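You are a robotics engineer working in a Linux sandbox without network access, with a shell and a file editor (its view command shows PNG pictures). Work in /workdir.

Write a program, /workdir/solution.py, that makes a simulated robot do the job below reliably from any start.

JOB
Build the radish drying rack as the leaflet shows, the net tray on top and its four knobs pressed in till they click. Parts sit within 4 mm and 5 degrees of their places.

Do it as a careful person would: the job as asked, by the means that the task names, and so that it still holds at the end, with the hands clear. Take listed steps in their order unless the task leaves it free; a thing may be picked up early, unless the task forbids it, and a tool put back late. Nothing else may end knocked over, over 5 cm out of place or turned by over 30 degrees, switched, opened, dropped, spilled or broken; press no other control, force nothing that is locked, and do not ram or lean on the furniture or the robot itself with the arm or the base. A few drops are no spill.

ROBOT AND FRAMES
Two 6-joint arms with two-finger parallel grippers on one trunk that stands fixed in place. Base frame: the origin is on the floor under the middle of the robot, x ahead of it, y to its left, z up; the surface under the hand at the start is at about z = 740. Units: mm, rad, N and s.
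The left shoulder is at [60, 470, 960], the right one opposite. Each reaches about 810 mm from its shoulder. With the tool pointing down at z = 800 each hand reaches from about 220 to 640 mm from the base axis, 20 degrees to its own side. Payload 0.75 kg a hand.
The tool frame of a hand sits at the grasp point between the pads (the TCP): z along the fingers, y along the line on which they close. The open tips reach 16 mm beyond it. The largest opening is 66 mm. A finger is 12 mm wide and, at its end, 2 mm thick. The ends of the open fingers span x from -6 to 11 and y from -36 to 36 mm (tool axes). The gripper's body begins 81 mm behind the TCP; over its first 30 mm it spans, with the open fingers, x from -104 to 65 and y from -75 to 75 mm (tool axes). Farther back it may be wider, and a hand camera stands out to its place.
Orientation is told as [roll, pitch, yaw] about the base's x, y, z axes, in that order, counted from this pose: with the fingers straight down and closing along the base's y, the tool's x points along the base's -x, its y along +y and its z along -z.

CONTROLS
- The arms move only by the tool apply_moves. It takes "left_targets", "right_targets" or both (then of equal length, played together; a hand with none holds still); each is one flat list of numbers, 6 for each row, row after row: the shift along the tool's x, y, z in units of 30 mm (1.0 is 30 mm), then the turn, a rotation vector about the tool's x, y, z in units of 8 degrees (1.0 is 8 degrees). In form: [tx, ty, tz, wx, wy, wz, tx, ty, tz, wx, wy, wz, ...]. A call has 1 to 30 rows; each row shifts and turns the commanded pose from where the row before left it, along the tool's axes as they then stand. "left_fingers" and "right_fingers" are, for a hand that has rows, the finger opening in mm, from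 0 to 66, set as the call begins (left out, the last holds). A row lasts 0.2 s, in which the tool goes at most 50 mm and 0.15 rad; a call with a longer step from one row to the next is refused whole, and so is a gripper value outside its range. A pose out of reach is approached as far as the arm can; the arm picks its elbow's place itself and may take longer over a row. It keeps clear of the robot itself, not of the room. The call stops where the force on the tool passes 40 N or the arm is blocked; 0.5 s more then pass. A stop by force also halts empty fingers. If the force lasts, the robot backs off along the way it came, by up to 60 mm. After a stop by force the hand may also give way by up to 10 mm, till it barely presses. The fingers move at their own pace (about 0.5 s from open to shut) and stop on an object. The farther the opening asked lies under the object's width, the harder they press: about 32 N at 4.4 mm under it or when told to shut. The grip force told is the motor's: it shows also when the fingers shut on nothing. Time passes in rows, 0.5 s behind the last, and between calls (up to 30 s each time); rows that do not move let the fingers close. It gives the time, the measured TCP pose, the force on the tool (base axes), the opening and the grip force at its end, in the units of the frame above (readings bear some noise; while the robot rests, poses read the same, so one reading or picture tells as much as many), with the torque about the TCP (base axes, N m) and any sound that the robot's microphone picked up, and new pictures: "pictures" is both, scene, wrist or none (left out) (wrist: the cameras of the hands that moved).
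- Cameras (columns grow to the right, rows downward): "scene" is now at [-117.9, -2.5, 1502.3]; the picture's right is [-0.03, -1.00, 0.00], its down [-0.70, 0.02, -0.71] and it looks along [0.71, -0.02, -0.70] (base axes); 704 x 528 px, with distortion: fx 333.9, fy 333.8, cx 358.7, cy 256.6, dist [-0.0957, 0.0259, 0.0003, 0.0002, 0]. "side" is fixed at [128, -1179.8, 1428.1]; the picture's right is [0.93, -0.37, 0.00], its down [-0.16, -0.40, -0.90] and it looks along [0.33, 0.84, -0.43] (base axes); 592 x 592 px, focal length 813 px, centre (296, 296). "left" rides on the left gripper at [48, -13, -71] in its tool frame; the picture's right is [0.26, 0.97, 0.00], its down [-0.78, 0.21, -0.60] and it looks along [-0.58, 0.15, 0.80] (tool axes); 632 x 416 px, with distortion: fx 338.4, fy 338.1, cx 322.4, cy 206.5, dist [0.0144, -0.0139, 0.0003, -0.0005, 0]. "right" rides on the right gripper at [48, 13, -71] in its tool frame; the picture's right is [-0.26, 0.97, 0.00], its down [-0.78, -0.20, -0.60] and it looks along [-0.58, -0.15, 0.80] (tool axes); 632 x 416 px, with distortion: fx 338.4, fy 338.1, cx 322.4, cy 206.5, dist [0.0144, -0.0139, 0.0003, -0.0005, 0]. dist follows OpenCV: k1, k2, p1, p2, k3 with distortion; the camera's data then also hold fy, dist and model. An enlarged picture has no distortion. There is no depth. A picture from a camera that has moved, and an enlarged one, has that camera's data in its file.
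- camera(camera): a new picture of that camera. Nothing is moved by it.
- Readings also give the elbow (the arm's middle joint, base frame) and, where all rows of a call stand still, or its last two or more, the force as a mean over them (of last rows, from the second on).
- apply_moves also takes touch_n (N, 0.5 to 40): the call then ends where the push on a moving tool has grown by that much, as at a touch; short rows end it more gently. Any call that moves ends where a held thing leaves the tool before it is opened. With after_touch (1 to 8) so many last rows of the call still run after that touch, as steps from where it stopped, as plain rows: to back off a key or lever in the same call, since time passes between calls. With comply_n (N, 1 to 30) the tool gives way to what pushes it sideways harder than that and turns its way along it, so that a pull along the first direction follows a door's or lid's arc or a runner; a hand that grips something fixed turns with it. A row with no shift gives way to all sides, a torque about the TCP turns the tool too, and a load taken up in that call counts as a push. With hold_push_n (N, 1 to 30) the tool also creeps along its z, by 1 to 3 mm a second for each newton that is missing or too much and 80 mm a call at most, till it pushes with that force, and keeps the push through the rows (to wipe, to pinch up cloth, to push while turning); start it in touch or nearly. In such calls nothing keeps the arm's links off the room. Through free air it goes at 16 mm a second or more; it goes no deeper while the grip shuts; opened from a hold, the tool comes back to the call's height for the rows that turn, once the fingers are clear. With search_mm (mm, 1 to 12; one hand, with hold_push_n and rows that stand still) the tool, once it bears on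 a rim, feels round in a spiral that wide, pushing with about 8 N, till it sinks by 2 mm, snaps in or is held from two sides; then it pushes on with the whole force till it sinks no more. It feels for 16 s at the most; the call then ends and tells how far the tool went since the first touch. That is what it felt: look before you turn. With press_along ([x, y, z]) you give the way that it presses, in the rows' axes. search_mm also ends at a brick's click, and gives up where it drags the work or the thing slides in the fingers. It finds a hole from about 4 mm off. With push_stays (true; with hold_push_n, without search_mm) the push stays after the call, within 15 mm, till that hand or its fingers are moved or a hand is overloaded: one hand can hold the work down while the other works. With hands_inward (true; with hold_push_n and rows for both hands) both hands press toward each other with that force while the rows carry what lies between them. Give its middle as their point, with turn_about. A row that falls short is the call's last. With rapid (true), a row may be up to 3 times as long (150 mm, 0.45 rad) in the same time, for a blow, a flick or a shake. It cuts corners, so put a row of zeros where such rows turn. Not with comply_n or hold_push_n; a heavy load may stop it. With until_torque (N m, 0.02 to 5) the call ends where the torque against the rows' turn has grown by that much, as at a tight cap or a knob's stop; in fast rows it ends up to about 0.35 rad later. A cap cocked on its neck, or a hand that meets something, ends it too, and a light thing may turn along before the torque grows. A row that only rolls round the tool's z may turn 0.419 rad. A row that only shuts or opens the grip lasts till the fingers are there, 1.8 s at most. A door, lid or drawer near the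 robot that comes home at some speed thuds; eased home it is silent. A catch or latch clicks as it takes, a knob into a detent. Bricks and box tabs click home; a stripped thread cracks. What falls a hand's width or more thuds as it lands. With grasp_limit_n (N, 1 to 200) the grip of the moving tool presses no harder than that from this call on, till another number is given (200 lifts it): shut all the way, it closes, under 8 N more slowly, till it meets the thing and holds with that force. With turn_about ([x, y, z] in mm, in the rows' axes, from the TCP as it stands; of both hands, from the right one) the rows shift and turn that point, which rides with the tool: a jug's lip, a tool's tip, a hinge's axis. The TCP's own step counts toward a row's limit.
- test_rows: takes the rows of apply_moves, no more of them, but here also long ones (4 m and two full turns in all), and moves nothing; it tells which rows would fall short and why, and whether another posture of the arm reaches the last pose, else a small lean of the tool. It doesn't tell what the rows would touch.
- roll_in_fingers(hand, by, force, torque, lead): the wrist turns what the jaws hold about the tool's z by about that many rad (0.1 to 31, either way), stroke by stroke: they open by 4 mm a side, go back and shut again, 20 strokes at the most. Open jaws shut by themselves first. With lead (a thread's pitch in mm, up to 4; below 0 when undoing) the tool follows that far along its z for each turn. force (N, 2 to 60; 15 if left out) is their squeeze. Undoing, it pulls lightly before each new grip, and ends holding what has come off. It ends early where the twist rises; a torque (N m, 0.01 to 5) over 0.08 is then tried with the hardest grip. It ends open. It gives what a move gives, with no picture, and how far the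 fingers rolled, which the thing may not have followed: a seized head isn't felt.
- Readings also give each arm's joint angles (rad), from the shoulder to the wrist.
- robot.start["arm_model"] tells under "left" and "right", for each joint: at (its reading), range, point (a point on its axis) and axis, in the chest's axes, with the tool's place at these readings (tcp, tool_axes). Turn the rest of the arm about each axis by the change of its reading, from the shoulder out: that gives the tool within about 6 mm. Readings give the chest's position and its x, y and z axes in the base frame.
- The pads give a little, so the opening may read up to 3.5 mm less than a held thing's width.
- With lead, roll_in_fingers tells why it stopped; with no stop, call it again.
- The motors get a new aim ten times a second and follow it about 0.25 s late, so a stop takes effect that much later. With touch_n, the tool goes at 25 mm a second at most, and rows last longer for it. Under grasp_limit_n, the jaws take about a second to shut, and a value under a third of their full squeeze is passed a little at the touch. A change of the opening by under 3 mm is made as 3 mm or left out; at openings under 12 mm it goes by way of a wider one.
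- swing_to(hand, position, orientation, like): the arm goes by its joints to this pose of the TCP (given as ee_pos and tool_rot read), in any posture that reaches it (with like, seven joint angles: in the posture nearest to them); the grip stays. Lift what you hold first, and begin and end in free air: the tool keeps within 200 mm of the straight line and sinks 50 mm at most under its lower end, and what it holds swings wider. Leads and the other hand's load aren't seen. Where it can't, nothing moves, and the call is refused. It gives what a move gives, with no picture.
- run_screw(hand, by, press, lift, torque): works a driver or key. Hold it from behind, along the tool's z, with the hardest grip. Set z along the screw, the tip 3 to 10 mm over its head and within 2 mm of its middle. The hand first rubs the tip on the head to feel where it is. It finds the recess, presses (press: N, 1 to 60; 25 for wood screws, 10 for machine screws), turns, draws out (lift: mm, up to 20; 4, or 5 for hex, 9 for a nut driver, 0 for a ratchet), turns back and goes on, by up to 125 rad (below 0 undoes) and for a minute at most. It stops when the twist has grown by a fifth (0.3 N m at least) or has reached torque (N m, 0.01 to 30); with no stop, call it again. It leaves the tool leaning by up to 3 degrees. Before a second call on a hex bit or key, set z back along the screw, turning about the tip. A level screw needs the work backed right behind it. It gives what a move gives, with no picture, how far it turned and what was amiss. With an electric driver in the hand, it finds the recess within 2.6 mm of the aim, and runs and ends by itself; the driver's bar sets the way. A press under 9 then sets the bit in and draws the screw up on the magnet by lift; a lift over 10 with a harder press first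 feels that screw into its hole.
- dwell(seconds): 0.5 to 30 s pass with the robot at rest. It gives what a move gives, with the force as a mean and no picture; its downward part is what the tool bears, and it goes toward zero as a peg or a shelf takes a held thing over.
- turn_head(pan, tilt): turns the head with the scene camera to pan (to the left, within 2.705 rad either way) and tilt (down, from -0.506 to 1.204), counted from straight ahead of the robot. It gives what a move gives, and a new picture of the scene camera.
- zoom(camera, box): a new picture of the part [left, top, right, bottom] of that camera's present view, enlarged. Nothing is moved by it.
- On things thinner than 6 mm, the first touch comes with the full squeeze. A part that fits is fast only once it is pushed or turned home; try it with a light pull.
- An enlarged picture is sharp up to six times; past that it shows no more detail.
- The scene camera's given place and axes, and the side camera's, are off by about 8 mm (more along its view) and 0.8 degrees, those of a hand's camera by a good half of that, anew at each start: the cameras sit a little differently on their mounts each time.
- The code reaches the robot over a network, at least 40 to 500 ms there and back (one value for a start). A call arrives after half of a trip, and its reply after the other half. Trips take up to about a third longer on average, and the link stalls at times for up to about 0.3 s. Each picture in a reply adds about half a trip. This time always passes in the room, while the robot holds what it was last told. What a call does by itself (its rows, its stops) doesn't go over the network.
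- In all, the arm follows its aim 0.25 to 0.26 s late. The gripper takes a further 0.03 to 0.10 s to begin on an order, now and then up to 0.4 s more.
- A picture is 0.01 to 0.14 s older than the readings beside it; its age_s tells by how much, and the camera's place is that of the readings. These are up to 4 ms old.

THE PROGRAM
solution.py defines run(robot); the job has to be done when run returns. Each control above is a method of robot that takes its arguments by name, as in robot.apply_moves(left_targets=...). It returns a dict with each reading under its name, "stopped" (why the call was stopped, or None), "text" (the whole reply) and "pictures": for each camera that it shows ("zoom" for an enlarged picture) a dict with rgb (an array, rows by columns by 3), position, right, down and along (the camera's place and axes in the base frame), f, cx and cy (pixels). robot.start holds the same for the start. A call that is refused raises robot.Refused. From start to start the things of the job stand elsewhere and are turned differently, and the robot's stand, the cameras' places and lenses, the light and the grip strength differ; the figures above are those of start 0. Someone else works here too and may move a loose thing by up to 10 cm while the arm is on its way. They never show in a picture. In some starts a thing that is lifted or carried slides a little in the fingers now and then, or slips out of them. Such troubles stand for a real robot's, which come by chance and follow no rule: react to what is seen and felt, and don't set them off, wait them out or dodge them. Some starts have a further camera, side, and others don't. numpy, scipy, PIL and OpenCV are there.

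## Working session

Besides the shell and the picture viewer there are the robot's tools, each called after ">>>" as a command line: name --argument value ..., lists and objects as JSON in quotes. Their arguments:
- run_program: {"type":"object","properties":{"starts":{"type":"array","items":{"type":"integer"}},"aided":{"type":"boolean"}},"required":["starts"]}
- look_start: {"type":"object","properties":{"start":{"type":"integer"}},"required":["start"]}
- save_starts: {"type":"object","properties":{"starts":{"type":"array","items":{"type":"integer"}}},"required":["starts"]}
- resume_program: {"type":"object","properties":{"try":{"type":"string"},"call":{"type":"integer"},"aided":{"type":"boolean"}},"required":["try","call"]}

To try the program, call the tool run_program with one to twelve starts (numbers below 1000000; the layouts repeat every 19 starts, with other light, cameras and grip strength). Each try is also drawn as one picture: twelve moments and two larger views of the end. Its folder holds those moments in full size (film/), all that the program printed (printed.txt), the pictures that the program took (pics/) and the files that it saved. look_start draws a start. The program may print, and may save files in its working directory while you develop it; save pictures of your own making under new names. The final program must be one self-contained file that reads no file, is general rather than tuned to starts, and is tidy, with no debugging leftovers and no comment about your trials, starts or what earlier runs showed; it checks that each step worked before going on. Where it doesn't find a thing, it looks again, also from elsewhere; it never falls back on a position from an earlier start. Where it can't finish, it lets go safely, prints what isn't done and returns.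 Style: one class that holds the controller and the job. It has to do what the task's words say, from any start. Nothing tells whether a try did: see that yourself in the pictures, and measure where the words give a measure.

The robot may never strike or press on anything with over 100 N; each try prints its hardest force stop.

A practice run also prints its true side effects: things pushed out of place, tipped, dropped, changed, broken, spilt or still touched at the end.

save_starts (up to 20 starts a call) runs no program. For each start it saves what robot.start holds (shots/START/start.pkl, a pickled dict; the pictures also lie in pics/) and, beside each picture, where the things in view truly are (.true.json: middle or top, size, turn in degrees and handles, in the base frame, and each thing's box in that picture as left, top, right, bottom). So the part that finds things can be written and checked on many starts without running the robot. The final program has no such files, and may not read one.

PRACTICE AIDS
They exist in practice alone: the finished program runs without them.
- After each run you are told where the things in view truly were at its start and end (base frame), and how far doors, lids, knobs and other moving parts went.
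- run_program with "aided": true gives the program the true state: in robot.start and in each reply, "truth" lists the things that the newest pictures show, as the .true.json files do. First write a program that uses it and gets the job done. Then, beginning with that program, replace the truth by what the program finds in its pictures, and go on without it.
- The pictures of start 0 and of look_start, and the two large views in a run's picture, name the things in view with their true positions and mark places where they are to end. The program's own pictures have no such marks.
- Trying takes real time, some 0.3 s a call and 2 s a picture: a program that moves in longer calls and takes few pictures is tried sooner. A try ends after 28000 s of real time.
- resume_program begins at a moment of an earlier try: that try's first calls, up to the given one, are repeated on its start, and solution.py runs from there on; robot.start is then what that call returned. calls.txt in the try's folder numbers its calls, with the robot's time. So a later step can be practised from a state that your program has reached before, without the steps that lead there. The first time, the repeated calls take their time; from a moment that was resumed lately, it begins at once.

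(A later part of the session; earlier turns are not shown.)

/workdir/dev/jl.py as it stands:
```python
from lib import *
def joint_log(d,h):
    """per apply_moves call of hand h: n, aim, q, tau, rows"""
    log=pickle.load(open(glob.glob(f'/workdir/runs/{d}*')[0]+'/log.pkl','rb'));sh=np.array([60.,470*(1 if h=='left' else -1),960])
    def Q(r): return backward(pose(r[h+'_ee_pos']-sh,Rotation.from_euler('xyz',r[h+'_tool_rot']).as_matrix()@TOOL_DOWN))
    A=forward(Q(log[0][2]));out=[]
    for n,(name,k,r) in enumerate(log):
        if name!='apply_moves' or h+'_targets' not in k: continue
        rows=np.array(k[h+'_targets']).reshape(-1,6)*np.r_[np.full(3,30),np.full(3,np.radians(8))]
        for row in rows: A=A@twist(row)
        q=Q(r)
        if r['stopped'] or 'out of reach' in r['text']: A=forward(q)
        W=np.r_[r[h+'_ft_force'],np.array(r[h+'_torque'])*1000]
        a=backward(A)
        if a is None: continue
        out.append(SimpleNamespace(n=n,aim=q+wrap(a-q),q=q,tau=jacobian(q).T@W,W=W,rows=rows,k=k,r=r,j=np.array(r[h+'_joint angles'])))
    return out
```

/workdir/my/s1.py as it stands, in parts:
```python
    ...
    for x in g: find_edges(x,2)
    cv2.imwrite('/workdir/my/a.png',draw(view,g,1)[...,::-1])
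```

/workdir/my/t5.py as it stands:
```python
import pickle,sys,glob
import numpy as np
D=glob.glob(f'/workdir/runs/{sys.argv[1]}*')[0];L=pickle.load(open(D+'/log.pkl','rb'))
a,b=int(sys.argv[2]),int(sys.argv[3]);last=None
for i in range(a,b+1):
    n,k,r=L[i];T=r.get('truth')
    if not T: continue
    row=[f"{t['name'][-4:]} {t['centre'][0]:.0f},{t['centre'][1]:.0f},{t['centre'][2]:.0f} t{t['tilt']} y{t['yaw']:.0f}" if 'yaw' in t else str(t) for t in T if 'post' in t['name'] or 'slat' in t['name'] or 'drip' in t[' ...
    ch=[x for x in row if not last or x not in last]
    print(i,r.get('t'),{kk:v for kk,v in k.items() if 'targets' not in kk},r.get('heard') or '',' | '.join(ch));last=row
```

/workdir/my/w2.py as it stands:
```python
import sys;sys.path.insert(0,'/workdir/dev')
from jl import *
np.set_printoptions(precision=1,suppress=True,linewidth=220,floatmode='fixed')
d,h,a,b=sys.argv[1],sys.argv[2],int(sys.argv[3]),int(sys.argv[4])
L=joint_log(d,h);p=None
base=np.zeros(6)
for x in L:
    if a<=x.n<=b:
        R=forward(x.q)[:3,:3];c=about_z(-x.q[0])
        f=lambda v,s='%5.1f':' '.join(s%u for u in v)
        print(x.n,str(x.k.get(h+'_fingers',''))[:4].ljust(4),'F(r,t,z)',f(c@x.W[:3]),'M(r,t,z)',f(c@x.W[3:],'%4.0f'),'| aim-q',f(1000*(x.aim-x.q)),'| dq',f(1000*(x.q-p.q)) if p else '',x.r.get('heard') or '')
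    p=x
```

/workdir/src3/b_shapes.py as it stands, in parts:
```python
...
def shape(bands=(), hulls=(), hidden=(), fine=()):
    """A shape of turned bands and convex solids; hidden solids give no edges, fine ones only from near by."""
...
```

```bash
cd /workdir && awk -F'[][ ]' '$2>=224 && $2<=300' runs/069_start96/dbg.txt | cut -c1-230; python my/t5.py 069_start96 252 262 | cut -c1-330;  python my/w2.py 069_start96 right 246 260; python my/w2.py 069_start89 left 218 231
```

```text
[224 517s]   look l post rel 0.6 -0.2 -0.3 moved -0.0 0.0 0.3 a=0.78/86 all=0.92/383 
[224 517s]   left OK -110.1 -67.9 32.3 tilt 1.2
[224 517s] MOVE post 478.6 -272.4 756.0 -> 504.9 -155.0 772.0 right cost 0.9 tilt-in-hand 18
[227 530s]   look r post rel 0.8 0.2 0.8 moved 0.6 0.1 -0.0 a=1.00/76 all=0.80/227 
[227 530s]     square n=0 off -0.1 0.4 -0.6
[232 535s]     settle z=60.4 n=3 off 4.0 1.6 3.0 F -1.9 -1.2 1.3
[233 536s]   grip 17.4
[236 539s]     lift n=3 0.6 -0.6 24.2 F 0.6 0.8 -1.7
[237 540s]   look r   hold 0.8 -0.6 -0.2 0.1 -0.1 -0.1 a=0.92/130
[239 545s]   look r drip tray rel 2.0 -1.6 0.1 moved 1.5 -1.5 0.0 a=0.94/181 all=0.94/181  hold 0.1 0.0 -0.0 0.0 -0.1 -0.0 a=0.90/142
[241 547s]     settle z=44.0 n=2 off -0.5 0.1 -1.3 F 1.1 0.2 1.7
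[242 548s]     square n=1 off -0.2 0.1 0.2
[246 551s]     glide n=3 from -0.4 0.3 22.4 to -0.2 -1.0 16.3 F 0.5 0.3 0.5
[247 552s]   look r drip tray rel 0.5 0.4 0.1 moved 0.2 0.3 0.0 a=0.94/173 all=0.94/173  hold 0.3 -0.1 0.0 -0.1 0.2 -0.0 a=0.92/144
[249 554s]     glide n=2 from -0.8 -1.5 16.0 to -0.6 -1.2 11.6 F -1.5 -0.8 1.1
[253 558s]     glide n=4 from -0.6 -1.2 11.6 to -0.4 -0.8 5.1 F -0.3 -1.8 1.8
[254 558s]   look r   hold 0.4 -0.1 -0.2 -0.7 -0.9 0.2 a=0.83/137
[256 560s]     glide n=2 from -1.0 -2.0 5.0 to 0.0 -1.4 1.2 F -1.2 -0.8 2.5
[258 564s]   look r drip tray rel -0.0 0.1 0.3 moved -0.1 0.1 -0.0 a=0.94/180 all=0.94/180 LEAN 1.1 true t2 z801 sway 00 went 2.2 2.0 -16.2 h 0.9  hold 1.0 -0.6 -1.8 -0.9 -0.4 0.2 a=0.72/157
[258 564s]     STROKE True went 2.2 2.0 -16.2 F 0.2 0.3 3.4 t2 z801 sway 00
[258 564s]   lower True -1.0 -0.7 0.9 1.0 0.2 0.1
[261 568s]   look r post rel 1.1 1.5 -0.2 moved 0.6 1.4 -0.2 a=0.06/98 all=0.51/258 
[261 568s] !!! the post is not where it was < look<look<leave<leave<move<move<fill_corner
[279 622s] survey {'post': 2} net tray 516,-511,0; slatted tray 663,323,0; drip tray 440,-45,0; board 503,-273,0; board 506,122,0; knob 370,-728,12; knob 410,285,12; knob 450,482,12; knob 451,-312,12; post 562,-163,9 built 1
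[279 622s] MOVE post 562.3 -162.7 749.5 -> 390.0 -640.0 749.5 right cost 1.7 tilt-in-hand 115
[281 629s]   look r post rel 0.1 -0.0 0.8 moved 0.2 0.1 0.0 a=1.00/106 all=1.00/106 
[281 629s]     square n=0 off 0.4 -0.5 -0.7
[286 634s]     settle z=20.7 n=3 off -0.8 -0.6 -0.6 F 2.9 1.7 -1.1
[287 636s]   grip 17.4
[290 639s] !!! the post slipped out of the right hand < send<slide<lift<lift<move<move<lay_aside
252 556.7 {}  tray 444,-41,756 t0 y90 | tray 666,328,756 t0 y61 | post 512,69,801 t0 y-90 | post 512,-152,806 t2 y-89 | post 376,69,801 t0 y-90 | post 534,-267,785 t0 y-90 | post 582,126,785 t0 y-90 | post 582,-267,785 t0 y-90 | post 630,126,785 t0 y-90 | post 630,-267,785 t0 y-90
253 557.5 {}  post 512,-152,805 t2 y-89
254 558.3 {'pictures': 'wrist'}  
255 559.4 {}  post 512,-152,803 t2 y-89
256 560.2 {}  post 513,-152,801 t1 y-89
257 563.6 {}  post 511,-152,801 t2 y-89
258 564.4 {'pictures': 'wrist'}  
259 566.0 {'right_fingers': np.float64(38.43788468095964)}  tray 446,-41,756 t0 y90 | post 510,27,780 t90 y0 | post 562,-118,750 t89 y148 | post 493,-39,758 t90 y-1
260 567.6 {}  post 497,27,772 t93 y5 | post 584,-132,750 t90 y-31 | post 493,-39,757 t90 y0
261 568.4 {'pictures': 'wrist'}  
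262 574.7 {}  
246      F(r,t,z)   0.6  -0.1   0.5 M(r,t,z)   13   52   40 | aim-q   2.3   4.2  11.4 -11.0  -8.5  12.7 | dq  -0.9   0.0   4.6  -0.5  -8.6  -0.2 
247      F(r,t,z)   1.1  -0.4   0.6 M(r,t,z)   -9   56   20 | aim-q   2.4   4.3  10.5 -10.9  -7.6  12.6 | dq  -0.0  -0.1   1.0  -0.0  -0.9   0.0 
248      F(r,t,z)   0.7  -0.0   0.6 M(r,t,z)    5   58  -20 | aim-q   4.4   7.8  11.3 -14.3 -10.6  16.2 | dq  -0.5   2.6  -1.3   2.3  -2.5  -1.1 
249      F(r,t,z)  -1.7   0.2   1.1 M(r,t,z)   14   88    0 | aim-q   5.8   7.4   9.1 -14.5  -9.0  16.7 | dq   0.0   5.8   2.1  -0.7  -6.8   1.8 
250      F(r,t,z)  -0.1   0.3   1.5 M(r,t,z)   41   57    0 | aim-q   5.9   7.6   9.9 -14.2 -10.0  15.6 | dq   0.0   1.2  -1.1  -0.4  -0.0   1.3 
251      F(r,t,z)  -0.2  -0.1   0.4 M(r,t,z)   27   54  -40 | aim-q   5.4   9.1   7.7 -13.8  -7.3  14.9 | dq   0.6   3.8   2.0  -0.9  -7.7   1.5 
252      F(r,t,z)  -1.9   0.0   0.4 M(r,t,z)   43   43  -30 | aim-q   6.2   7.3   8.2 -15.5  -9.9  18.8 | dq  -0.6   5.8  -0.6   1.4  -1.4  -3.3 
253      F(r,t,z)  -1.3  -1.3   1.8 M(r,t,z)  -25   68    0 | aim-q   5.7   7.0   9.1 -15.4 -10.5  18.3 | dq   0.2   2.1  -0.6  -0.2  -1.5   0.4 
254      F(r,t,z)  -1.3   0.7   1.2 M(r,t,z)   13   52  -20 | aim-q   5.7   6.8   9.0 -15.4 -10.3  18.3 | dq   0.0   0.2   0.1  -0.0  -0.2   0.0 
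255      F(r,t,z)  -1.4  -0.0   0.6 M(r,t,z)   -3   64   70 | aim-q   6.1   7.3   9.8 -15.6 -10.5  18.9 | dq  -0.2   4.3  -0.8  -0.3  -4.5   0.1 
256      F(r,t,z)  -1.4   0.1   2.5 M(r,t,z)    6   94  -30 | aim-q   6.4   8.2  10.3 -15.5  -9.9  19.2 | dq   0.1   4.2  -0.4  -0.6  -5.8   0.7 
257      F(r,t,z)   0.7   0.3   3.0 M(r,t,z)   46   29  -40 | aim-q   0.4  11.4  14.2  -1.5 -10.3  -1.2 | dq   4.2  23.0   3.4 -16.0 -33.0  21.8 
258      F(r,t,z)   0.5  -0.6   3.6 M(r,t,z)   -1  100  -20 | aim-q   0.4  11.0  14.1  -1.5  -9.9  -1.2 | dq   0.0   0.4   0.1  -0.0  -0.4   0.0 
259 38.4 F(r,t,z)  -0.9  -1.2   0.2 M(r,t,z)   31  -60    0 | aim-q   0.6   6.5  12.3  -5.0  -9.2   4.2 | dq  -0.2   4.5   1.8   3.5  -0.7  -5.5 
260      F(r,t,z)   3.8   0.5  -1.2 M(r,t,z)  -41  -57   10 | aim-q   3.5 -28.8  17.5  -1.3  -5.5   0.6 | dq  -0.3 -98.3  13.2   3.5 111.3  -4.6 
218      F(r,t,z)  -1.0   0.6   0.9 M(r,t,z)   21   45   20 | aim-q   7.0   7.6  -0.6  -9.1  -0.7   9.8 | dq  -1.0   3.3   0.3  -0.4  -5.5   1.4 
219      F(r,t,z)  -1.5  -0.4  -0.3 M(r,t,z)  -29   75  -20 | aim-q   4.4   6.3  -2.7  -9.5  -1.3   5.7 | dq   4.5   5.0   0.3  -0.1  -1.3   6.5 
220      F(r,t,z)  -0.9  -0.6   0.7 M(r,t,z)   -7   98   10 | aim-q   3.5   4.9  -1.8  -9.4  -1.8   4.7 | dq   0.3   4.6  -0.4  -0.2  -3.2   0.4 
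221      F(r,t,z)  -1.2   0.7   1.1 M(r,t,z)  -32   40  -30 | aim-q   2.6   5.7  -0.8  -9.2  -3.6   3.8 | dq   0.3   3.2  -0.9  -0.1  -2.3   0.4 
222      F(r,t,z)  -1.1   0.1   1.4 M(r,t,z)    2  103  -40 | aim-q   0.5   4.4  -2.8  -8.7  -2.4   1.3 | dq  -0.3   7.9   0.2  -0.1  -6.2  -0.1 
223      F(r,t,z)  -2.4   0.1   0.7 M(r,t,z)  -16   94  -40 | aim-q  -0.2   6.0  -3.8  -8.6  -5.0   0.5 | dq   0.1   3.3  -0.3  -0.1  -0.9   0.2 
224      F(r,t,z)  -2.6  -0.9  -0.2 M(r,t,z)   16   99   10 | aim-q  -0.8   4.9  -3.7 -10.3  -5.9   1.3 | dq  -0.2   8.8  -1.7   1.6  -5.1  -1.4 
225      F(r,t,z)  -2.3   0.3   0.6 M(r,t,z)   30   50  -10 | aim-q  -0.7   2.8  -4.4 -10.2  -1.1   1.3 | dq  -0.1   2.1   0.7  -0.1  -4.8   0.0 
226      F(r,t,z)  -3.0   0.6   1.7 M(r,t,z)    6  116  -20 | aim-q  -2.1   5.9  -4.6  -8.5  -4.2  -0.4 | dq   0.5   1.0  -0.7  -1.6  -0.3   0.9 
227      F(r,t,z)  -2.5  -0.3   2.6 M(r,t,z)   10  130  -10 | aim-q  -1.9   4.3  -4.0 -10.4  -4.1   1.4 | dq  -1.1  10.1  -0.9   1.8  -8.3  -2.5 
228      F(r,t,z)   1.3  -0.8   2.1 M(r,t,z)   20   90  -20 | aim-q  -2.0  -0.2   9.9  -6.1  -7.5  -0.1 | dq   1.4  30.6  -3.0  -6.4 -33.6   5.2 
229      F(r,t,z)   0.8  -0.3   2.3 M(r,t,z)   -2   89    0 | aim-q  -2.0  -0.2   8.9  -6.1  -6.5  -0.1 | dq  -0.0   0.0   1.0  -0.0  -1.0   0.0 
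230 38.6 F(r,t,z)   1.8  -0.4   0.4 M(r,t,z)   30   72  -40 | aim-q  -0.2  -0.5   3.7 -10.8  -4.0   7.5 | dq  -1.7   0.3   5.1   4.7  -2.5  -7.6 
231      F(r,t,z)   2.7  -0.7  -2.6 M(r,t,z)    2  -67   30 | aim-q   3.8 -15.7   1.6  -5.5   8.3   2.4 | dq   0.5 -131.2  16.2  -1.1 120.0   3.9 
```

```bash
cd /workdir && cat > my/m.py <<'E'
import cv2,sys,glob,numpy as np
ims=[]
for a in sys.argv[2:]:
    d,n=a.split(':');f=sorted(glob.glob(f'/workdir/runs/{d}*/fit_{int(n):04d}_*.jpg'))[0];im=cv2.imread(f);im=cv2.resize(im,(948,624)) if im.shape[1]!=948 else im
    cv2.putText(im,a,(8,24),0,.8,(0,255,255),2);ims.append(im)
n=int(sys.argv[1])
while len(ims)%n: ims.append(ims[0]*0)
m=np.vstack([np.hstack(ims[i:i+n]) for i in range(0,len(ims),n)])
s=min(1,1700/m.shape[1]);cv2.imwrite('/workdir/my/a.png',cv2.resize(m,None,fx=s,fy=s,interpolation=cv2.INTER_AREA))
E
python my/m.py 2 069_start96:258 069_start89:229 069_start97:431 069_start88:446
```

```text
(no output)
```

View /workdir/my/a.png

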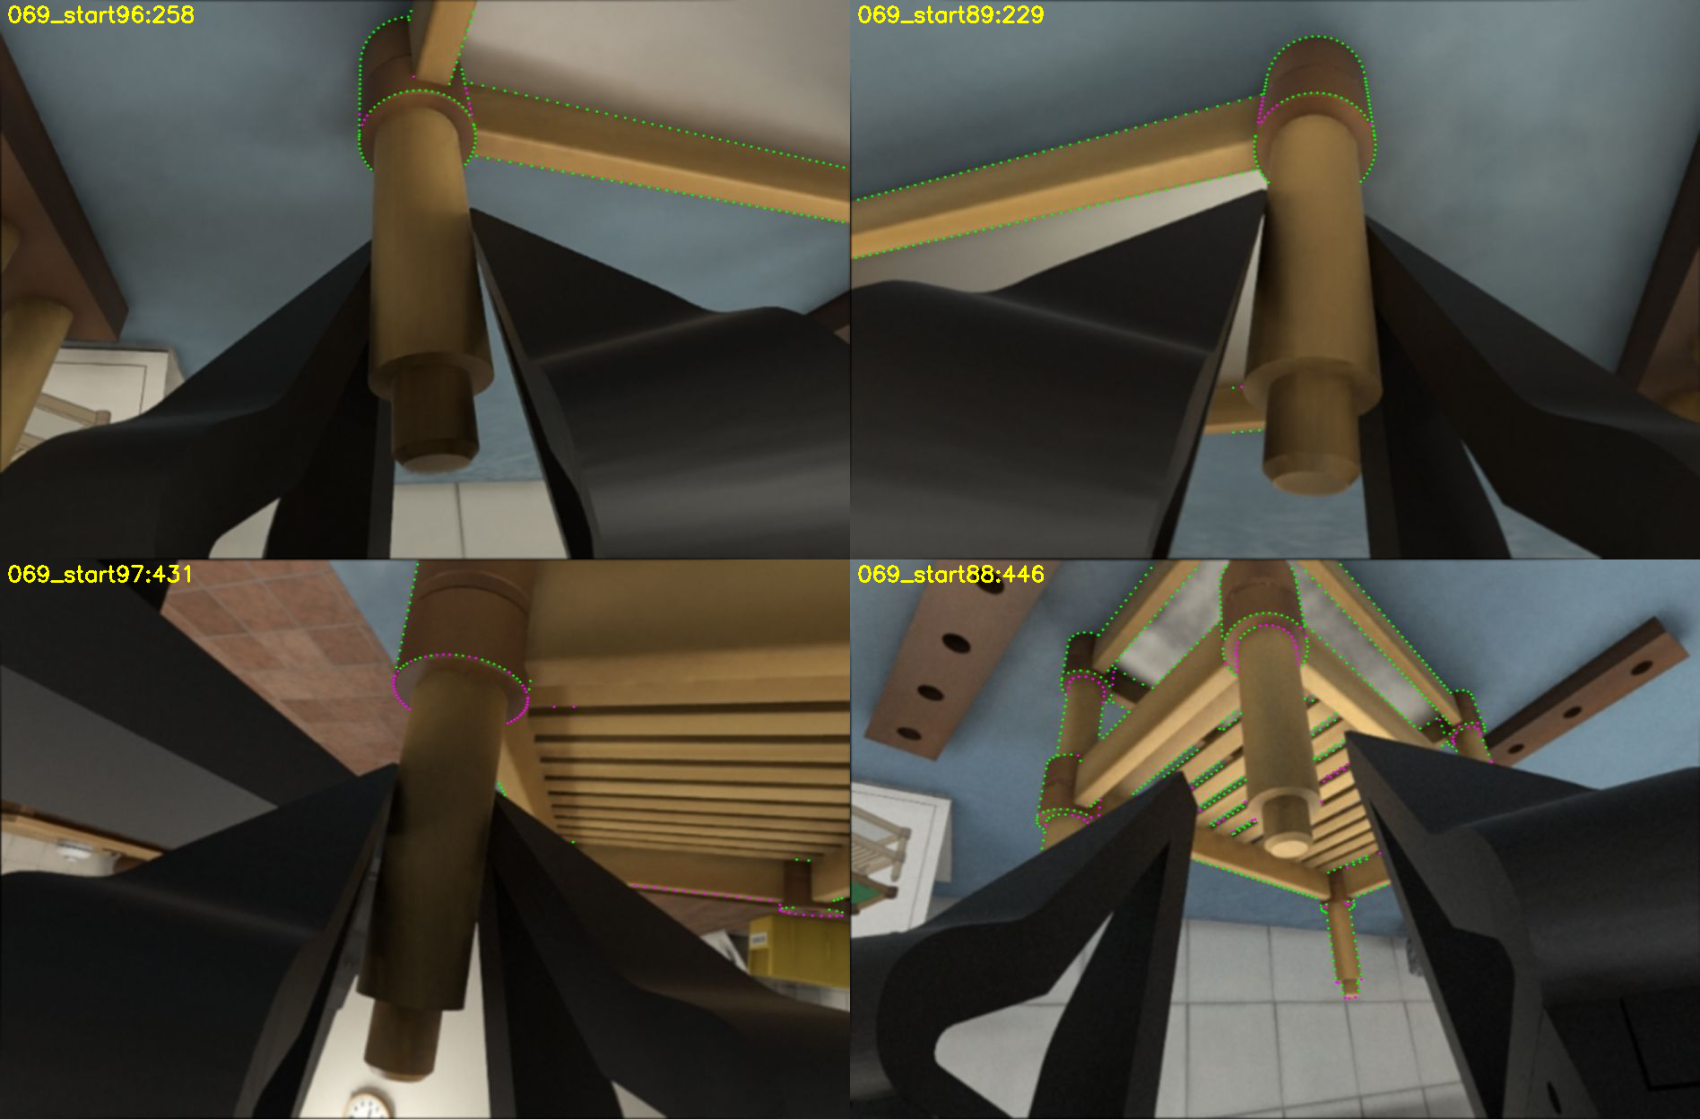

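```bash
cd /workdir && awk -F'[][ ]' '$2>=745 && $2<=826' runs/069_start89/dbg.txt | cut -c1-250; echo; awk -F'[][ ]' '$2>=70 && $2<=100' runs/069_start89/dbg.txt | cut -c1-250; echo; awk -F'[][ ]' '$2>=279 && $2<=730' runs/069_start96/dbg.txt | grep -E "MOVE|survey|!!!|HEARD|PUT" | cut -c1-300
```

```text
[746 1492s]     lift n=3 -0.6 -1.2 24.1 F -1.2 0.0 -1.9
[747 1494s]   look r   hold 0.2 -0.2 -0.8 0.1 -0.1 0.1 a=0.75/111
[750 1508s]   look r net tray rel 3.1 -3.4 1.6 moved 2.6 -3.1 0.1 a=0.86/321 all=0.76/604  hold 0.3 0.1 -0.4 -0.0 0.1 -0.1 a=0.71/103
[752 1511s]     settle z=226.6 n=2 off 0.0 0.1 0.2 F 1.5 5.2 -1.8
[753 1513s]     square n=1 off 0.3 -0.1 0.1
[755 1515s]     glide n=2 from -0.9 0.3 21.1 to 0.0 -0.0 16.6 F -0.8 0.4 1.5
[756 1516s]   look r net tray rel 0.4 0.2 0.3 moved 0.2 0.2 0.0 a=0.78/338 all=0.70/613  hold 0.1 0.1 -0.1 -0.1 -0.5 0.0 a=0.75/104
[759 1520s]     glide n=3 from -0.3 -0.5 16.5 to -0.3 -0.6 13.3 F -1.3 0.1 1.2
[763 1525s]     glide n=4 from -0.3 -0.6 13.3 to 0.2 0.8 7.3 F -0.4 -1.5 1.9
[765 1528s]     glide n=2 from 0.2 0.8 7.3 to -0.1 -0.1 -0.6 F 0.1 1.8 3.2
[766 1529s]     bear knob went 0.1 0.3 -0.1 F -1.9 -2.7 5.5 t0 z958 sway 000000 -> t0 z958 sway 000000
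[766 1529s]   lower True -0.1 -0.1 -0.6 -0.1 0.3 0.1
[769 1535s]   look r knob rel -0.2 0.3 -0.5 moved -0.2 -0.1 -0.8 a=1.00/66 all=0.80/787 
[769 1535s]   left OK 110.0 -68.3 33.5 tilt 0.9
[769 1535s] PRESS 374.1 77.0 953.8 z0=33.5
[773 1555s]   look l knob rel -3.0 3.6 -0.7 moved -2.7 3.3 0.1 a=0.89/79 all=0.80/234 
[774 1557s]   grip 0.0
[777 1561s]     settle z=235.1 n=2 off 0.2 -0.4 0.1 F 2.7 -3.0 2.2
[780 1565s] HEARD snap
[784 1571s]     lift n=3 -0.3 -0.1 21.8 F -1.0 2.7 -1.7
[784 1571s]   pressed F 9.8
[784 1571s] MOVE knob 326.4 -91.4 751.6 -> 373.3 300.5 954.6 left cost 5.2 tilt-in-hand 57
[784 1571s] !!! there is no free way for the left arm < travel<seize<move<move<fill_corner<advance<advance
[790 1581s] survey {} drip tray 443,187,0; board 420,418,0; board 444,5,0; knob 326,-91,12 built 14
[790 1581s] MOVE knob 326.4 -91.4 751.6 -> 375.8 298.0 954.3 left cost 4.7 tilt-in-hand 65
[793 1600s]   look l knob rel -3.7 4.1 -0.2 moved -3.3 4.0 0.0 a=0.89/91 all=0.89/91 
[794 1602s]     square n=1 off -0.3 -0.4 -0.3
[799 1609s]     settle z=20.7 n=3 off 0.6 -0.5 1.1 F 1.6 -3.5 -0.4
[800 1610s]   grip 22.5
[803 1615s]     lift n=3 0.5 -0.8 27.1 F 2.8 -7.5 -1.7
[804 1616s]   look l   hold 0.1 -0.4 -0.4 0.1 1.0 0.0 a=0.76/107
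[805 1620s] HEARD thud, thud, thud, thud
[805 1620s] !!! the knob slipped out of the left hand < send<drive<travel<leave<leave<move<move
[825 1682s] survey {'knob': 1} drip tray 443,187,0; board 420,418,0; board 444,5,0 built 14
[825 1682s] !!! a knob is not to be found < fill_corner<advance<advance

[72 222s]     glide n=8 from 0.2 0.4 22.6 to -0.4 -2.0 0.5 F -0.8 -1.6 10.7
[72 222s]   lower True 0.7 2.3 0.6 -0.2 0.0 -0.3
[75 228s]   look r knob rel -0.5 -1.7 0.2 moved -0.3 -1.2 0.7 a=0.91/80 all=0.91/80 
[75 228s] MOVE knob 314.4 289.1 751.6 -> 330.0 760.0 751.6 left cost 0.9 tilt-in-hand 90
[78 254s]   look l knob rel -1.9 3.4 0.2 moved -2.1 3.3 0.0 a=0.89/113 all=0.89/113 
[78 254s]     square n=0 off -0.6 0.3 -0.7
[82 260s]     settle z=18.4 n=2 off 0.5 -0.5 -0.5 F -1.4 2.0 1.4
[83 262s]   grip 22.5
[86 266s]     lift n=3 0.3 -1.9 23.1 F 0.2 0.3 -2.3
[87 267s]   look l   hold -0.5 -0.7 -0.5 0.1 0.2 -0.1 a=0.83/152
[89 281s] !!! the knob slipped out of the left hand < send<drive<travel<leave<leave<move<move
[96 292s] survey {} net tray 492,-178,0; slatted tray 499,625,-0; drip tray 578,192,0; board 422,419,0; board 443,4,0; knob 344,753,12; knob 326,-91,12; knob 330,-182,12; knob 394,145,12 built 1
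[96 292s] MOVE knob 394.0 144.8 751.6 -> 450.0 -460.0 751.6 right cost 6.6 tilt-in-hand 90
[99 328s]   look r knob rel 0.8 0.5 1.2 moved 0.7 0.4 0.0 a=0.77/93 all=0.77/93 
[100 330s]     square n=1 off 0.1 0.2 0.2

[279 622s] survey {'post': 2} net tray 516,-511,0; slatted tray 663,323,0; drip tray 440,-45,0; board 503,-273,0; board 506,122,0; knob 370,-728,12; knob 410,285,12; knob 450,482,12; knob 451,-312,12; post 562,-163,9 built 1
[279 622s] MOVE post 562.3 -162.7 749.5 -> 390.0 -640.0 749.5 right cost 1.7 tilt-in-hand 115
[290 639s] !!! the post slipped out of the right hand < send<slide<lift<lift<move<move<lay_aside
[306 684s] survey {} net tray 516,-511,0; slatted tray 663,323,-0; drip tray 440,-45,0; board 502,-273,0; board 506,122,0; knob 370,-728,12; knob 410,285,12; knob 449,482,12; knob 451,-312,12; post 489,-73,17; post 562,-157,9; post 497,-6,17 built 1
[306 684s] MOVE post 562.0 -157.3 749.5 -> 390.0 -640.0 749.5 right cost 1.6 tilt-in-hand 115
[339 736s] MOVE post 391.5 -635.3 750.7 -> 508.2 64.7 772.0 right cost 3.9 tilt-in-hand 51
[396 837s] MOVE post 577.7 121.2 756.0 -> 372.2 64.5 772.0 left cost 1.0 tilt-in-hand 18
[433 892s] MOVE post 526.5 -273.0 756.0 -> 507.1 -154.1 772.0 right cost 0.8 tilt-in-hand 18
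[469 941s] MOVE post 575.5 -273.5 756.0 -> 371.9 -155.4 772.0 right cost 0.9 tilt-in-hand 18
[523 1038s] survey {'post': 2} net tray 516,-511,0; slatted tray 663,323,0; drip tray 440,-45,0; board 501,-274,0; board 506,123,0; knob 370,-728,12; knob 410,285,12; knob 450,482,12; knob 451,-312,12 built 5
[523 1038s] MOVE slatted tray 663.1 322.9 740.0 -> 440.0 -45.3 830.0 left cost 2.6 tilt-in-hand 12
[537 1064s] !!! the slatted tray slipped out of the left hand < send<drive<travel<leave<leave<move<move
[557 1122s] survey {'post': 2} net tray 516,-511,0; slatted tray 610,345,-0; drip tray 440,-45,0; board 501,-274,0; board 506,123,0; knob 370,-728,12; knob 410,285,12; knob 449,482,12; knob 451,-312,12 built 5
[557 1122s] MOVE slatted tray 609.9 344.9 740.0 -> 440.0 -45.2 830.0 left cost 1.9 tilt-in-hand 0
[636 1256s] survey {'post': 2} net tray 516,-511,0; drip tray 441,-46,0; board 501,-274,0; board 506,123,0; knob 370,-728,12; knob 410,285,12; knob 450,482,12; knob 451,-312,12 built 6
[636 1256s] MOVE post 625.8 121.2 756.0 -> 509.0 64.3 862.0 left cost 1.3 tilt-in-hand 26
[672 1306s] MOVE post 621.1 -274.3 756.0 -> 371.8 65.6 862.1 right cost 1.4 tilt-in-hand 34
[729 1380s] !!! a post is not to be found < fill_corner<advance<advance
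```

```bash
cd /workdir && grep -E "MOVE|survey|!!!|HEARD|PUT|BASE|site|lower" runs/069_start94/dbg.txt | cut -c1-250 | awk -F'[][ ]' '$2<1185'
```

```text
[10 14s] survey {} net tray 506,-444,0; slatted tray 702,342,0; drip tray 468,-23,0; board 458,187,0; board 510,-212,0; knob 379,131,12; knob 393,-172,12; knob 581,134,12; knob 670,119,12 built 1
[49 138s] survey {} net tray 506,-444,0; slatted tray 702,342,0; drip tray 468,-23,0; board 458,187,0; board 511,-212,-0; knob 378,132,12; knob 393,-172,12; knob 581,134,12; knob 670,119,12 built 1
[49 138s] MOVE knob 378.3 131.9 751.6 -> 430.0 340.0 751.6 left cost 1.0 tilt-in-hand 90
[75 206s]   lower True -0.3 -1.1 1.9 0.5 -0.0 -0.3
[78 210s] MOVE knob 392.8 -172.1 751.6 -> 310.0 -160.0 751.6 right cost 0.9 tilt-in-hand 90
[101 268s]   lower True -1.6 0.2 -0.8 -0.2 -0.1 -0.3
[104 271s] BASE 467.9 -22.7 740.0 16
[117 327s]   site 460.0 -5.0 740.0 90 got 464.2 -6.5 740.0 88
[122 335s] survey {} net tray 506,-444,0; slatted tray 702,342,0; drip tray 465,-6,0; board 458,187,0; board 510,-212,0; knob 431,348,12; knob 318,-161,12; knob 581,134,12; knob 670,119,12 built 1
[122 335s] MOVE post 482.2 186.9 756.0 -> 536.3 101.3 772.0 left cost 1.1 tilt-in-hand 18
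[146 373s]   lower False 1.0 0.5 15.0 -0.5 -0.4 -0.1
[171 397s]   lower True 0.0 0.3 0.5 0.0 -0.1 -0.0
[174 401s] MOVE post 529.4 187.6 756.0 -> 400.3 105.5 772.0 left cost 0.9 tilt-in-hand 18
[207 437s]   lower True -0.9 1.0 -1.3 0.4 0.5 -0.3
[210 441s] MOVE post 486.4 -213.0 756.0 -> 528.5 -118.5 772.0 right cost 0.8 tilt-in-hand 18
[243 488s]   lower True -0.0 -0.2 -0.9 0.3 -0.6 -0.1
[246 491s] MOVE post 534.3 -210.9 756.0 -> 392.0 -113.8 772.0 right cost 0.8 tilt-in-hand 18
[277 526s]   lower True 0.1 0.0 0.8 -0.0 -0.2 -0.0
[285 538s] survey {} net tray 506,-444,0; slatted tray 702,342,-0; drip tray 465,-6,0; board 457,193,0; board 510,-212,-0; knob 318,-161,12; knob 431,348,12; knob 581,134,12; knob 670,119,12 built 5
[285 538s] MOVE slatted tray 701.7 341.6 740.0 -> 464.6 -6.3 830.0 left cost 1.8 tilt-in-hand 0
[319 592s]   lower True 0.2 1.2 2.0 0.8 -1.1 0.4
[327 605s] survey {} net tray 506,-444,0; drip tray 465,-6,0; board 457,193,0; board 510,-212,-0; knob 431,348,12; knob 318,-161,12; knob 580,132,12; knob 672,119,12 built 6
[327 605s] MOVE post 576.6 196.9 756.0 -> 536.3 101.3 862.0 left cost 0.9 tilt-in-hand 18
[356 648s]   lower True 0.4 0.1 -0.8 0.0 0.1 -0.0
[359 652s] MOVE knob 579.7 131.6 751.7 -> 450.0 560.0 751.6 left cost 8.7 tilt-in-hand 60
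[369 674s] !!! the left hand did not get hold of the knob < seize<move<move<lay_aside<clear_site<advance<advance
[377 696s] survey {} net tray 506,-444,0; drip tray 465,-6,0; board 458,201,0; board 510,-212,0; knob 431,348,12; knob 318,-161,12; knob 568,175,12; knob 669,117,12 built 7
[377 696s] MOVE knob 568.0 175.3 751.6 -> 450.0 560.0 751.6 left cost 9.4 tilt-in-hand 90
[383 708s] !!! the left arm stopped: stopped in row 1 (left hand): the force on the tool passed its limit at 40 N (the readings are from after the stop); the commanded pose is now the measured one < send<set_fingers<set_fingers<seize<move<move<lay_as
[391 729s] survey {} net tray 506,-444,0; drip tray 465,-6,0; board 510,-212,-0; board 465,195,0; knob 318,-161,12; knob 431,348,12; knob 557,167,12; knob 670,117,12 built 7
[391 729s] MOVE post 441.6 191.4 756.0 -> 400.3 106.0 862.0 left cost 1.4 tilt-in-hand 18
[423 768s]   lower True -0.7 -1.1 1.9 0.7 -0.2 0.1
[426 772s] !!! the post is not where it was < look<look<leave<leave<move<move<fill_corner
[433 793s] survey {} net tray 506,-444,-0; drip tray 465,-6,0; board 510,-212,-0; board 467,195,0; knob 431,348,12; knob 318,-161,12; knob 557,167,12; knob 670,117,12 built 8
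[433 793s] MOVE knob 557.1 166.8 751.6 -> 450.0 560.0 751.6 left cost 10.1 tilt-in-hand 73
[439 804s] !!! the left hand did not get hold of the knob < seize<move<move<lay_aside<clear_site<advance<advance
[447 826s] survey {} net tray 506,-444,0; drip tray 465,-6,0; board 510,-212,0; board 479,206,0; knob 431,348,12; knob 318,-161,12; knob 531,177,12; knob 669,118,12 built 8
[447 826s] MOVE knob 531.4 176.5 751.6 -> 450.0 560.0 751.6 left cost 9.9 tilt-in-hand 116
[453 840s] !!! the left hand did not get hold of the knob < seize<move<move<lay_aside<clear_site<advance<advance
[461 862s] survey {} net tray 506,-444,0; drip tray 465,-6,0; board 510,-212,0; board 482,215,0; knob 431,348,12; knob 318,-161,12; knob 516,127,12; knob 669,118,12 built 8
[461 862s] MOVE post 581.9 -209.2 756.0 -> 528.8 -118.4 862.0 right cost 1.3 tilt-in-hand 18
[482 898s]   lower False 1.2 -1.6 10.5 -0.4 0.3 0.5
[506 922s]   lower True -0.3 -0.0 -0.0 -0.1 0.3 0.0
[509 926s] MOVE post 629.9 -207.3 756.0 -> 392.4 -113.2 862.1 right cost 1.4 tilt-in-hand 34
[544 972s]   lower True 0.2 0.5 0.3 0.1 -0.1 -0.0
[554 997s] survey {} net tray 506,-444,-0; drip tray 465,-6,0; board 482,215,-0; board 511,-212,0; knob 318,-161,12; knob 431,348,12; knob 516,127,12; knob 670,117,12 built 10
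[554 997s] MOVE net tray 506.2 -444.3 740.0 -> 464.7 -6.2 920.0 right cost 1.4 tilt-in-hand 12
[588 1046s]   lower True -0.1 0.2 -0.7 0.3 -0.2 -0.0
[598 1070s] survey {} drip tray 465,-6,0; board 482,215,-0; board 511,-212,0; knob 431,348,12; knob 318,-161,12; knob 516,127,12; knob 670,118,12 built 11
[598 1070s] MOVE knob 430.7 348.0 751.6 -> 536.5 101.4 954.3 left cost 2.7 tilt-in-hand 90
[629 1112s]   lower False -0.2 1.6 4.1 0.4 -1.3 -0.0
[653 1135s]   lower False 0.3 1.7 4.4 1.0 -1.7 0.2
[677 1158s]   lower False 0.0 1.9 4.3 -0.2 -1.1 0.1
[696 1177s]   lower False 0.1 0.7 4.2 0.1 -0.9 0.2
[719 1199s]   lower False -0.4 0.5 4.4 0.4 -0.7 0.4
[740 1219s]   lower False -0.7 0.5 4.0 0.1 -0.8 0.2
[744 1223s] !!! the knob does not go into its place < leave<leave<move<move<fill_corner<advance<advance
[750 1232s] survey {'knob': 2} drip tray 465,-7,0; board 482,215,0; board 511,-212,0; knob 318,-161,12 built 11
[750 1232s] MOVE knob 653.2 606.8 1050.4 -> 537.4 100.5 954.3 left cost 2.8 tilt-in-hand 89
[770 1262s]   lower False -0.2 1.3 4.1 -0.3 -1.0 0.2
[791 1282s]   lower False -0.4 0.5 4.0 0.4 -1.0 0.1
[813 1302s]   lower False -0.1 0.8 3.9 0.2 -0.9 0.1
[835 1324s]   lower False -0.2 0.4 4.3 -0.1 -1.1 0.3
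[858 1346s]   lower False -0.5 0.7 4.2 0.4 -0.8 0.3
[880 1368s]   lower False -0.2 0.7 4.1 0.1 -0.4 0.1
[884 1372s] !!! the knob does not go into its place < leave<leave<move<move<fill_corner<advance<advance
[889 1380s] survey {'knob': 2} drip tray 465,-7,-0; board 482,215,-0; board 511,-212,0; knob 318,-161,12 built 11
[889 1380s] MOVE knob 648.2 616.4 1054.4 -> 537.9 100.0 954.3 left cost 2.8 tilt-in-hand 89
[907 1408s]   lower False -0.1 1.0 4.3 -0.1 -1.0 0.4
[927 1428s]   lower False -0.8 0.2 4.2 -0.1 -0.8 0.0
[948 1448s]   lower False -0.4 0.3 4.2 0.7 -0.9 0.2
[969 1470s]   lower False 0.1 1.8 4.5 0.4 -0.8 0.1
[991 1491s]   lower False 0.1 1.6 4.8 0.2 -1.0 -0.1
[1010 1509s]   lower False -0.1 2.1 4.5 -0.2 -0.2 -0.0
[1014 1513s] !!! the knob does not go into its place < leave<leave<move<move<fill_corner<advance<advance
[1019 1521s] survey {'knob': 2} drip tray 465,-7,0; board 482,215,0; board 511,-212,0; knob 318,-161,12 built 11
[1019 1521s] PUT BACK knob
[1030 1546s]   lower True -7.0 0.5 0.8 0.4 0.8 -0.3
[1033 1549s] MOVE knob 453.9 555.4 751.7 -> 537.9 100.3 954.3 left cost 3.1 tilt-in-hand 102
[1060 1584s]   lower True -0.3 0.3 0.8 -0.2 0.2 -0.1
[1063 1587s] MOVE knob 536.4 94.1 956.0 -> 536.3 93.9 955.9 left cost 4.4 tilt-in-hand 26
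[1071 1603s] !!! the left hand did not get hold of the knob < seize<move<move<fill_corner<advance<advance
[1079 1624s] survey {} drip tray 466,-5,0; board 482,215,0; board 511,-212,0; knob 318,-161,12; knob 513,132,12; knob 669,117,12 built 12
[1085 1633s] HEARD snap
[1089 1638s] MOVE knob 317.8 -160.9 751.6 -> 530.9 -119.1 954.3 right cost 3.6 tilt-in-hand 102
[1121 1689s]   lower True -0.2 0.1 -0.9 -0.5 0.1 0.0
[1124 1693s] MOVE knob 529.7 -118.5 954.3 -> 529.9 -117.6 954.3 right cost 4.0 tilt-in-hand 26
[1155 1732s]   lower True 0.6 0.2 -0.4 0.5 0.0 -0.1
[1168 1746s] HEARD snap
[1172 1751s] !!! a part cannot be brought to its place < move<move<fill_corner<advance<advance
[1183 1778s] survey {} drip tray 467,-5,0; board 482,215,0; board 511,-212,0; knob 512,131,12; knob 670,118,12 built 13
[1183 1778s] !!! a part cannot be brought to its place < move<move<fill_corner<advance<advance
```

```bash
cd /workdir && awk -F'[][ ]' '($2>=598 && $2<=655)||($2>=1033 && $2<=1064)||($2>=1119 && $2<=1125)||($2>=359 && $2<=384)' runs/069_start94/dbg.txt | cut -c1-200; python my/m.py 2 069_start94:362 069_start94:379 069_start94:620 069_start94:1063; ls runs/069_start94/fit_0[36][0-8]* | tr '\n' ' ' | sed 's/runs.069_start94.//g'
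```

```text
[359 652s]   look l post rel 0.4 -0.4 -0.3 moved 0.3 -0.3 -0.0 a=0.76/111 all=0.84/361 
[359 652s]   left OK -110.0 68.0 32.0 tilt 0.2
[359 652s] MOVE knob 579.7 131.6 751.7 -> 450.0 560.0 751.6 left cost 8.7 tilt-in-hand 60
[362 664s]   look l knob rel -0.8 -4.3 1.2 moved -0.8 -3.9 0.0 a=0.54/84 all=0.54/84 
[363 666s]     square n=1 off 0.1 -0.5 -0.1
[368 673s]     settle z=20.0 n=3 off 2.3 1.4 2.3 F 6.5 -1.7 2.0
[369 674s]   grip 0.0
[369 674s] !!! the left hand did not get hold of the knob < seize<move<move<lay_aside<clear_site<advance<advance
[377 696s] survey {} net tray 506,-444,0; drip tray 465,-6,0; board 458,201,0; board 510,-212,0; knob 431,348,12; knob 318,-161,12; knob 568,175,12; knob 669,117,12 built 7
[377 696s] MOVE knob 568.0 175.3 751.6 -> 450.0 560.0 751.6 left cost 9.4 tilt-in-hand 90
[379 704s]   look l knob rel -2.3 -1.2 0.2 moved -2.0 -1.1 -0.0 a=0.66/101 all=0.66/101 
[380 705s]     square n=1 off 0.1 -0.3 -0.3
[382 707s]     settle z=18.4 n=0 off 5.7 -3.9 22.0 F -4.1 2.1 21.0
[383 708s] !!! the left arm stopped: stopped in row 1 (left hand): the force on the tool passed its limit at 40 N (the readings are from after the stop); the commanded pose is now the measured one < s
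[598 1070s] survey {} drip tray 465,-6,0; board 482,215,-0; board 511,-212,0; knob 431,348,12; knob 318,-161,12; knob 516,127,12; knob 670,118,12 built 11
[598 1070s] MOVE knob 430.7 348.0 751.6 -> 536.5 101.4 954.3 left cost 2.7 tilt-in-hand 90
[600 1076s]   look l knob rel -2.9 -0.6 0.1 moved -2.6 -0.8 0.0 a=0.92/96 all=0.92/96 
[601 1077s]     square n=1 off -0.1 -0.8 0.1
[603 1079s]     settle z=18.4 n=0 off 2.4 -0.1 5.9 F -10.3 3.9 18.7
[604 1080s]   grip 21.2
[607 1084s]     lift n=3 0.9 0.4 22.5 F -0.8 -0.8 -1.5
[608 1085s]   look l   hold -0.9 3.8 -1.8 -0.8 0.3 0.3 a=0.81/110
[611 1095s]   look l net tray rel -1.2 -6.0 4.5 moved -1.0 -5.3 0.3 a=0.67/304 all=0.63/452  hold 0.1 0.2 -3.7 -0.1 1.4 0.1 a=0.63/100
[613 1098s]     settle z=227.4 n=2 off -0.2 -0.5 2.4 F 0.1 -0.8 -2.2
[615 1100s]     square n=2 off -0.4 0.1 0.2
[617 1102s]     glide n=2 from 3.3 1.0 23.0 to -0.2 -0.5 17.2 F 1.5 0.2 0.2
[618 1102s]   look l net tray rel -0.0 -0.0 -0.0 moved 0.0 -0.1 0.0 a=0.63/377 all=0.61/523  hold -0.1 0.0 0.0 -0.0 0.6 0.1 a=0.74/94
[621 1105s]     glide n=3 from -0.1 -0.7 17.3 to -0.7 0.2 15.9 F -2.7 1.4 1.2
[625 1108s]     glide n=4 from -0.7 0.2 15.9 to 1.6 -0.1 7.8 F -1.6 0.5 3.0
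[629 1112s]     glide n=4 from 1.6 -0.1 7.8 to 2.0 -0.4 4.1 F -4.8 2.6 8.7
[629 1112s]   lower False -0.2 1.6 4.1 0.4 -1.3 -0.0
[632 1116s]     lift n=3 -0.8 -0.1 21.0 F 3.3 -1.6 -1.8
[633 1117s]   grip 19.8
[635 1119s]   look l net tray rel 0.8 -0.8 3.9 moved 0.8 -0.6 0.2 a=0.60/360 all=0.59/514  hold -0.0 -0.0 -0.1 0.0 0.0 -0.0 a=0.69/93
[636 1120s]     settle z=227.7 n=1 off -0.1 0.5 1.1 F -3.6 1.2 -0.5
[639 1123s]     square n=3 off 0.2 0.2 -0.3
[642 1126s]     glide n=3 from 0.6 0.1 24.7 to -0.1 0.3 16.9 F 0.3 0.3 0.6
[643 1126s]   look l net tray rel -0.2 0.1 0.1 moved 0.1 -0.1 0.0 a=0.66/356 all=0.66/480  hold -0.0 -0.0 0.0 0.0 0.2 0.2 a=0.76/87
[645 1128s]     glide n=2 from -0.0 0.3 16.6 to -0.6 0.2 13.4 F -1.9 0.1 0.4
[649 1132s]     glide n=4 from -0.6 0.2 13.4 to -0.5 0.1 7.3 F -2.2 0.9 1.6
[653 1135s]     glide n=4 from -0.5 0.1 7.3 to 2.2 -1.0 4.4 F -4.2 2.5 8.5
[653 1135s]   lower False 0.3 1.7 4.4 1.0 -1.7 0.2
[1033 1549s]   look l knob rel 4.2 -5.2 -0.1 moved 3.9 -4.6 0.0 a=0.92/91 all=0.92/91 
[1033 1549s] MOVE knob 453.9 555.4 751.7 -> 537.9 100.3 954.3 left cost 3.1 tilt-in-hand 102
[1035 1552s]   look l knob rel -0.9 -0.3 0.2 moved -0.6 -0.3 0.0 a=0.81/98 all=0.81/98 
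[1035 1552s]     square n=0 off -0.5 0.2 0.2
[1037 1554s]     settle z=19.1 n=0 off 1.0 -0.7 5.8 F -0.9 -0.3 14.8
[1038 1556s]   grip 22.3
[1041 1559s]     lift n=3 1.1 0.8 23.5 F 0.5 0.3 -1.6
[1042 1560s]   look l   hold -0.3 1.7 -0.8 -0.8 0.4 2.0 a=0.68/112
[1045 1570s]   look l net tray rel -1.1 -6.9 3.7 moved -1.2 -6.1 0.3 a=0.43/302 all=0.51/415  hold 0.1 0.1 0.1 -0.2 0.2 0.1 a=0.57/90
[1047 1572s]     settle z=227.9 n=2 off 0.4 -0.6 -0.2 F -3.7 2.3 1.3
[1048 1573s]     square n=1 off -0.1 -0.1 -0.1
[1051 1576s]     glide n=3 from 1.2 -0.3 21.4 to -0.8 -0.2 16.3 F 1.3 -1.2 0.6
[1052 1576s]   look l net tray rel 0.3 0.4 0.4 moved 0.3 0.4 -0.0 a=0.45/308 all=0.52/399  hold -0.0 0.0 -0.0 -0.1 0.1 0.2 a=0.54/92
[1054 1578s]     glide n=2 from -1.1 -0.6 15.9 to -0.3 -1.0 13.0 F -3.5 1.3 1.2
[1058 1582s]     glide n=4 from -0.3 -1.0 13.0 to 0.3 0.1 5.5 F -3.6 0.8 1.2
[1059 1582s]     glide n=1 from 0.3 0.1 5.5 to 0.6 -0.0 0.9 F -3.5 1.4 0.9
[1060 1584s]     bear knob went -0.1 0.1 -0.1 F -2.3 0.5 1.0 t1 z959 sway 00000000 -> t2 z959 sway 00000000
[1060 1584s]   lower True -0.3 0.3 0.8 -0.2 0.2 -0.1
[1063 1587s]   look l knob rel 0.5 -0.7 0.5 moved 0.2 -0.7 0.1 a=0.66/62 all=0.60/561 
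[1063 1587s]   left NOT SEATED -110.2 68.1 34.4 tilt 4.4
[1063 1587s] MOVE knob 536.4 94.1 956.0 -> 536.3 93.9 955.9 left cost 4.4 tilt-in-hand 26
[1120 1688s]     glide n=2 from 0.5 -0.5 2.9 to 0.4 -0.4 1.1 F -1.1 0.0 1.1
[1121 1689s]     bear knob went -0.0 0.4 -2.0 F -1.7 -0.6 0.5 t1 z960 sway 00000000 -> t1 z958 sway 00000000
[1121 1689s]   lower True -0.2 0.1 -0.9 -0.5 0.1 0.0
[1124 1693s]   look r knob rel -0.1 -0.7 0.4 moved -0.3 -1.1 0.0 a=0.67/66 all=0.69/615 
[1124 1693s]   left NOT SEATED 110.9 67.8 34.3 tilt 4.6
[1124 1693s] MOVE knob 529.7 -118.5 954.3 -> 529.9 -117.6 954.3 right cost 4.0 tilt-in-hand 26
fit_0301_drip_tray.jpg fit_0301_drip_tray1.jpg fit_0309_drip_tray.jpg fit_0309_drip_tray1.jpg fit_0322_slatted_tray.jpg fit_0329_post.jpg fit_0338_hold.jpg fit_0340_slatted_tray.jpg fit_0346_slatted_tray.jpg fit_0352_hold.jpg fit_0356_slatted_tray.jpg fit_0359_post.jpg fit_0362_knob.jpg fit_0379_knob.jpg fit_0600_knob.jpg fit_0608_hold.jpg fit_0611_net_tray.jpg fit_0618_net_tray.jpg fit_0635_net_tray.jpg fit_0643_net_tray.jpg fit_0659_net_tray.jpg fit_0666_net_tray.jpg fit_0683_net_tray.jpg fit_0686_net_tray.jpg Traceback (most recent call last):
  File "/workdir/my/m.py", line 4, in <module>
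    d,n=a.split(':');f=sorted(glob.glob(f'/workdir/runs/{d}*/fit_{int(n):04d}_*.jpg'))[0];im=cv2.imread(f);im=cv2.resize(im,(948,624)) if im.shape[1]!=948 else im
                       ~~~~~~~~~~~~~~~~~~~~~~~~~~~~~~~~~~~~~~~~~~~~~~~~~~~~~~~~~~~~~~~^^^
IndexError: list index out of range
```

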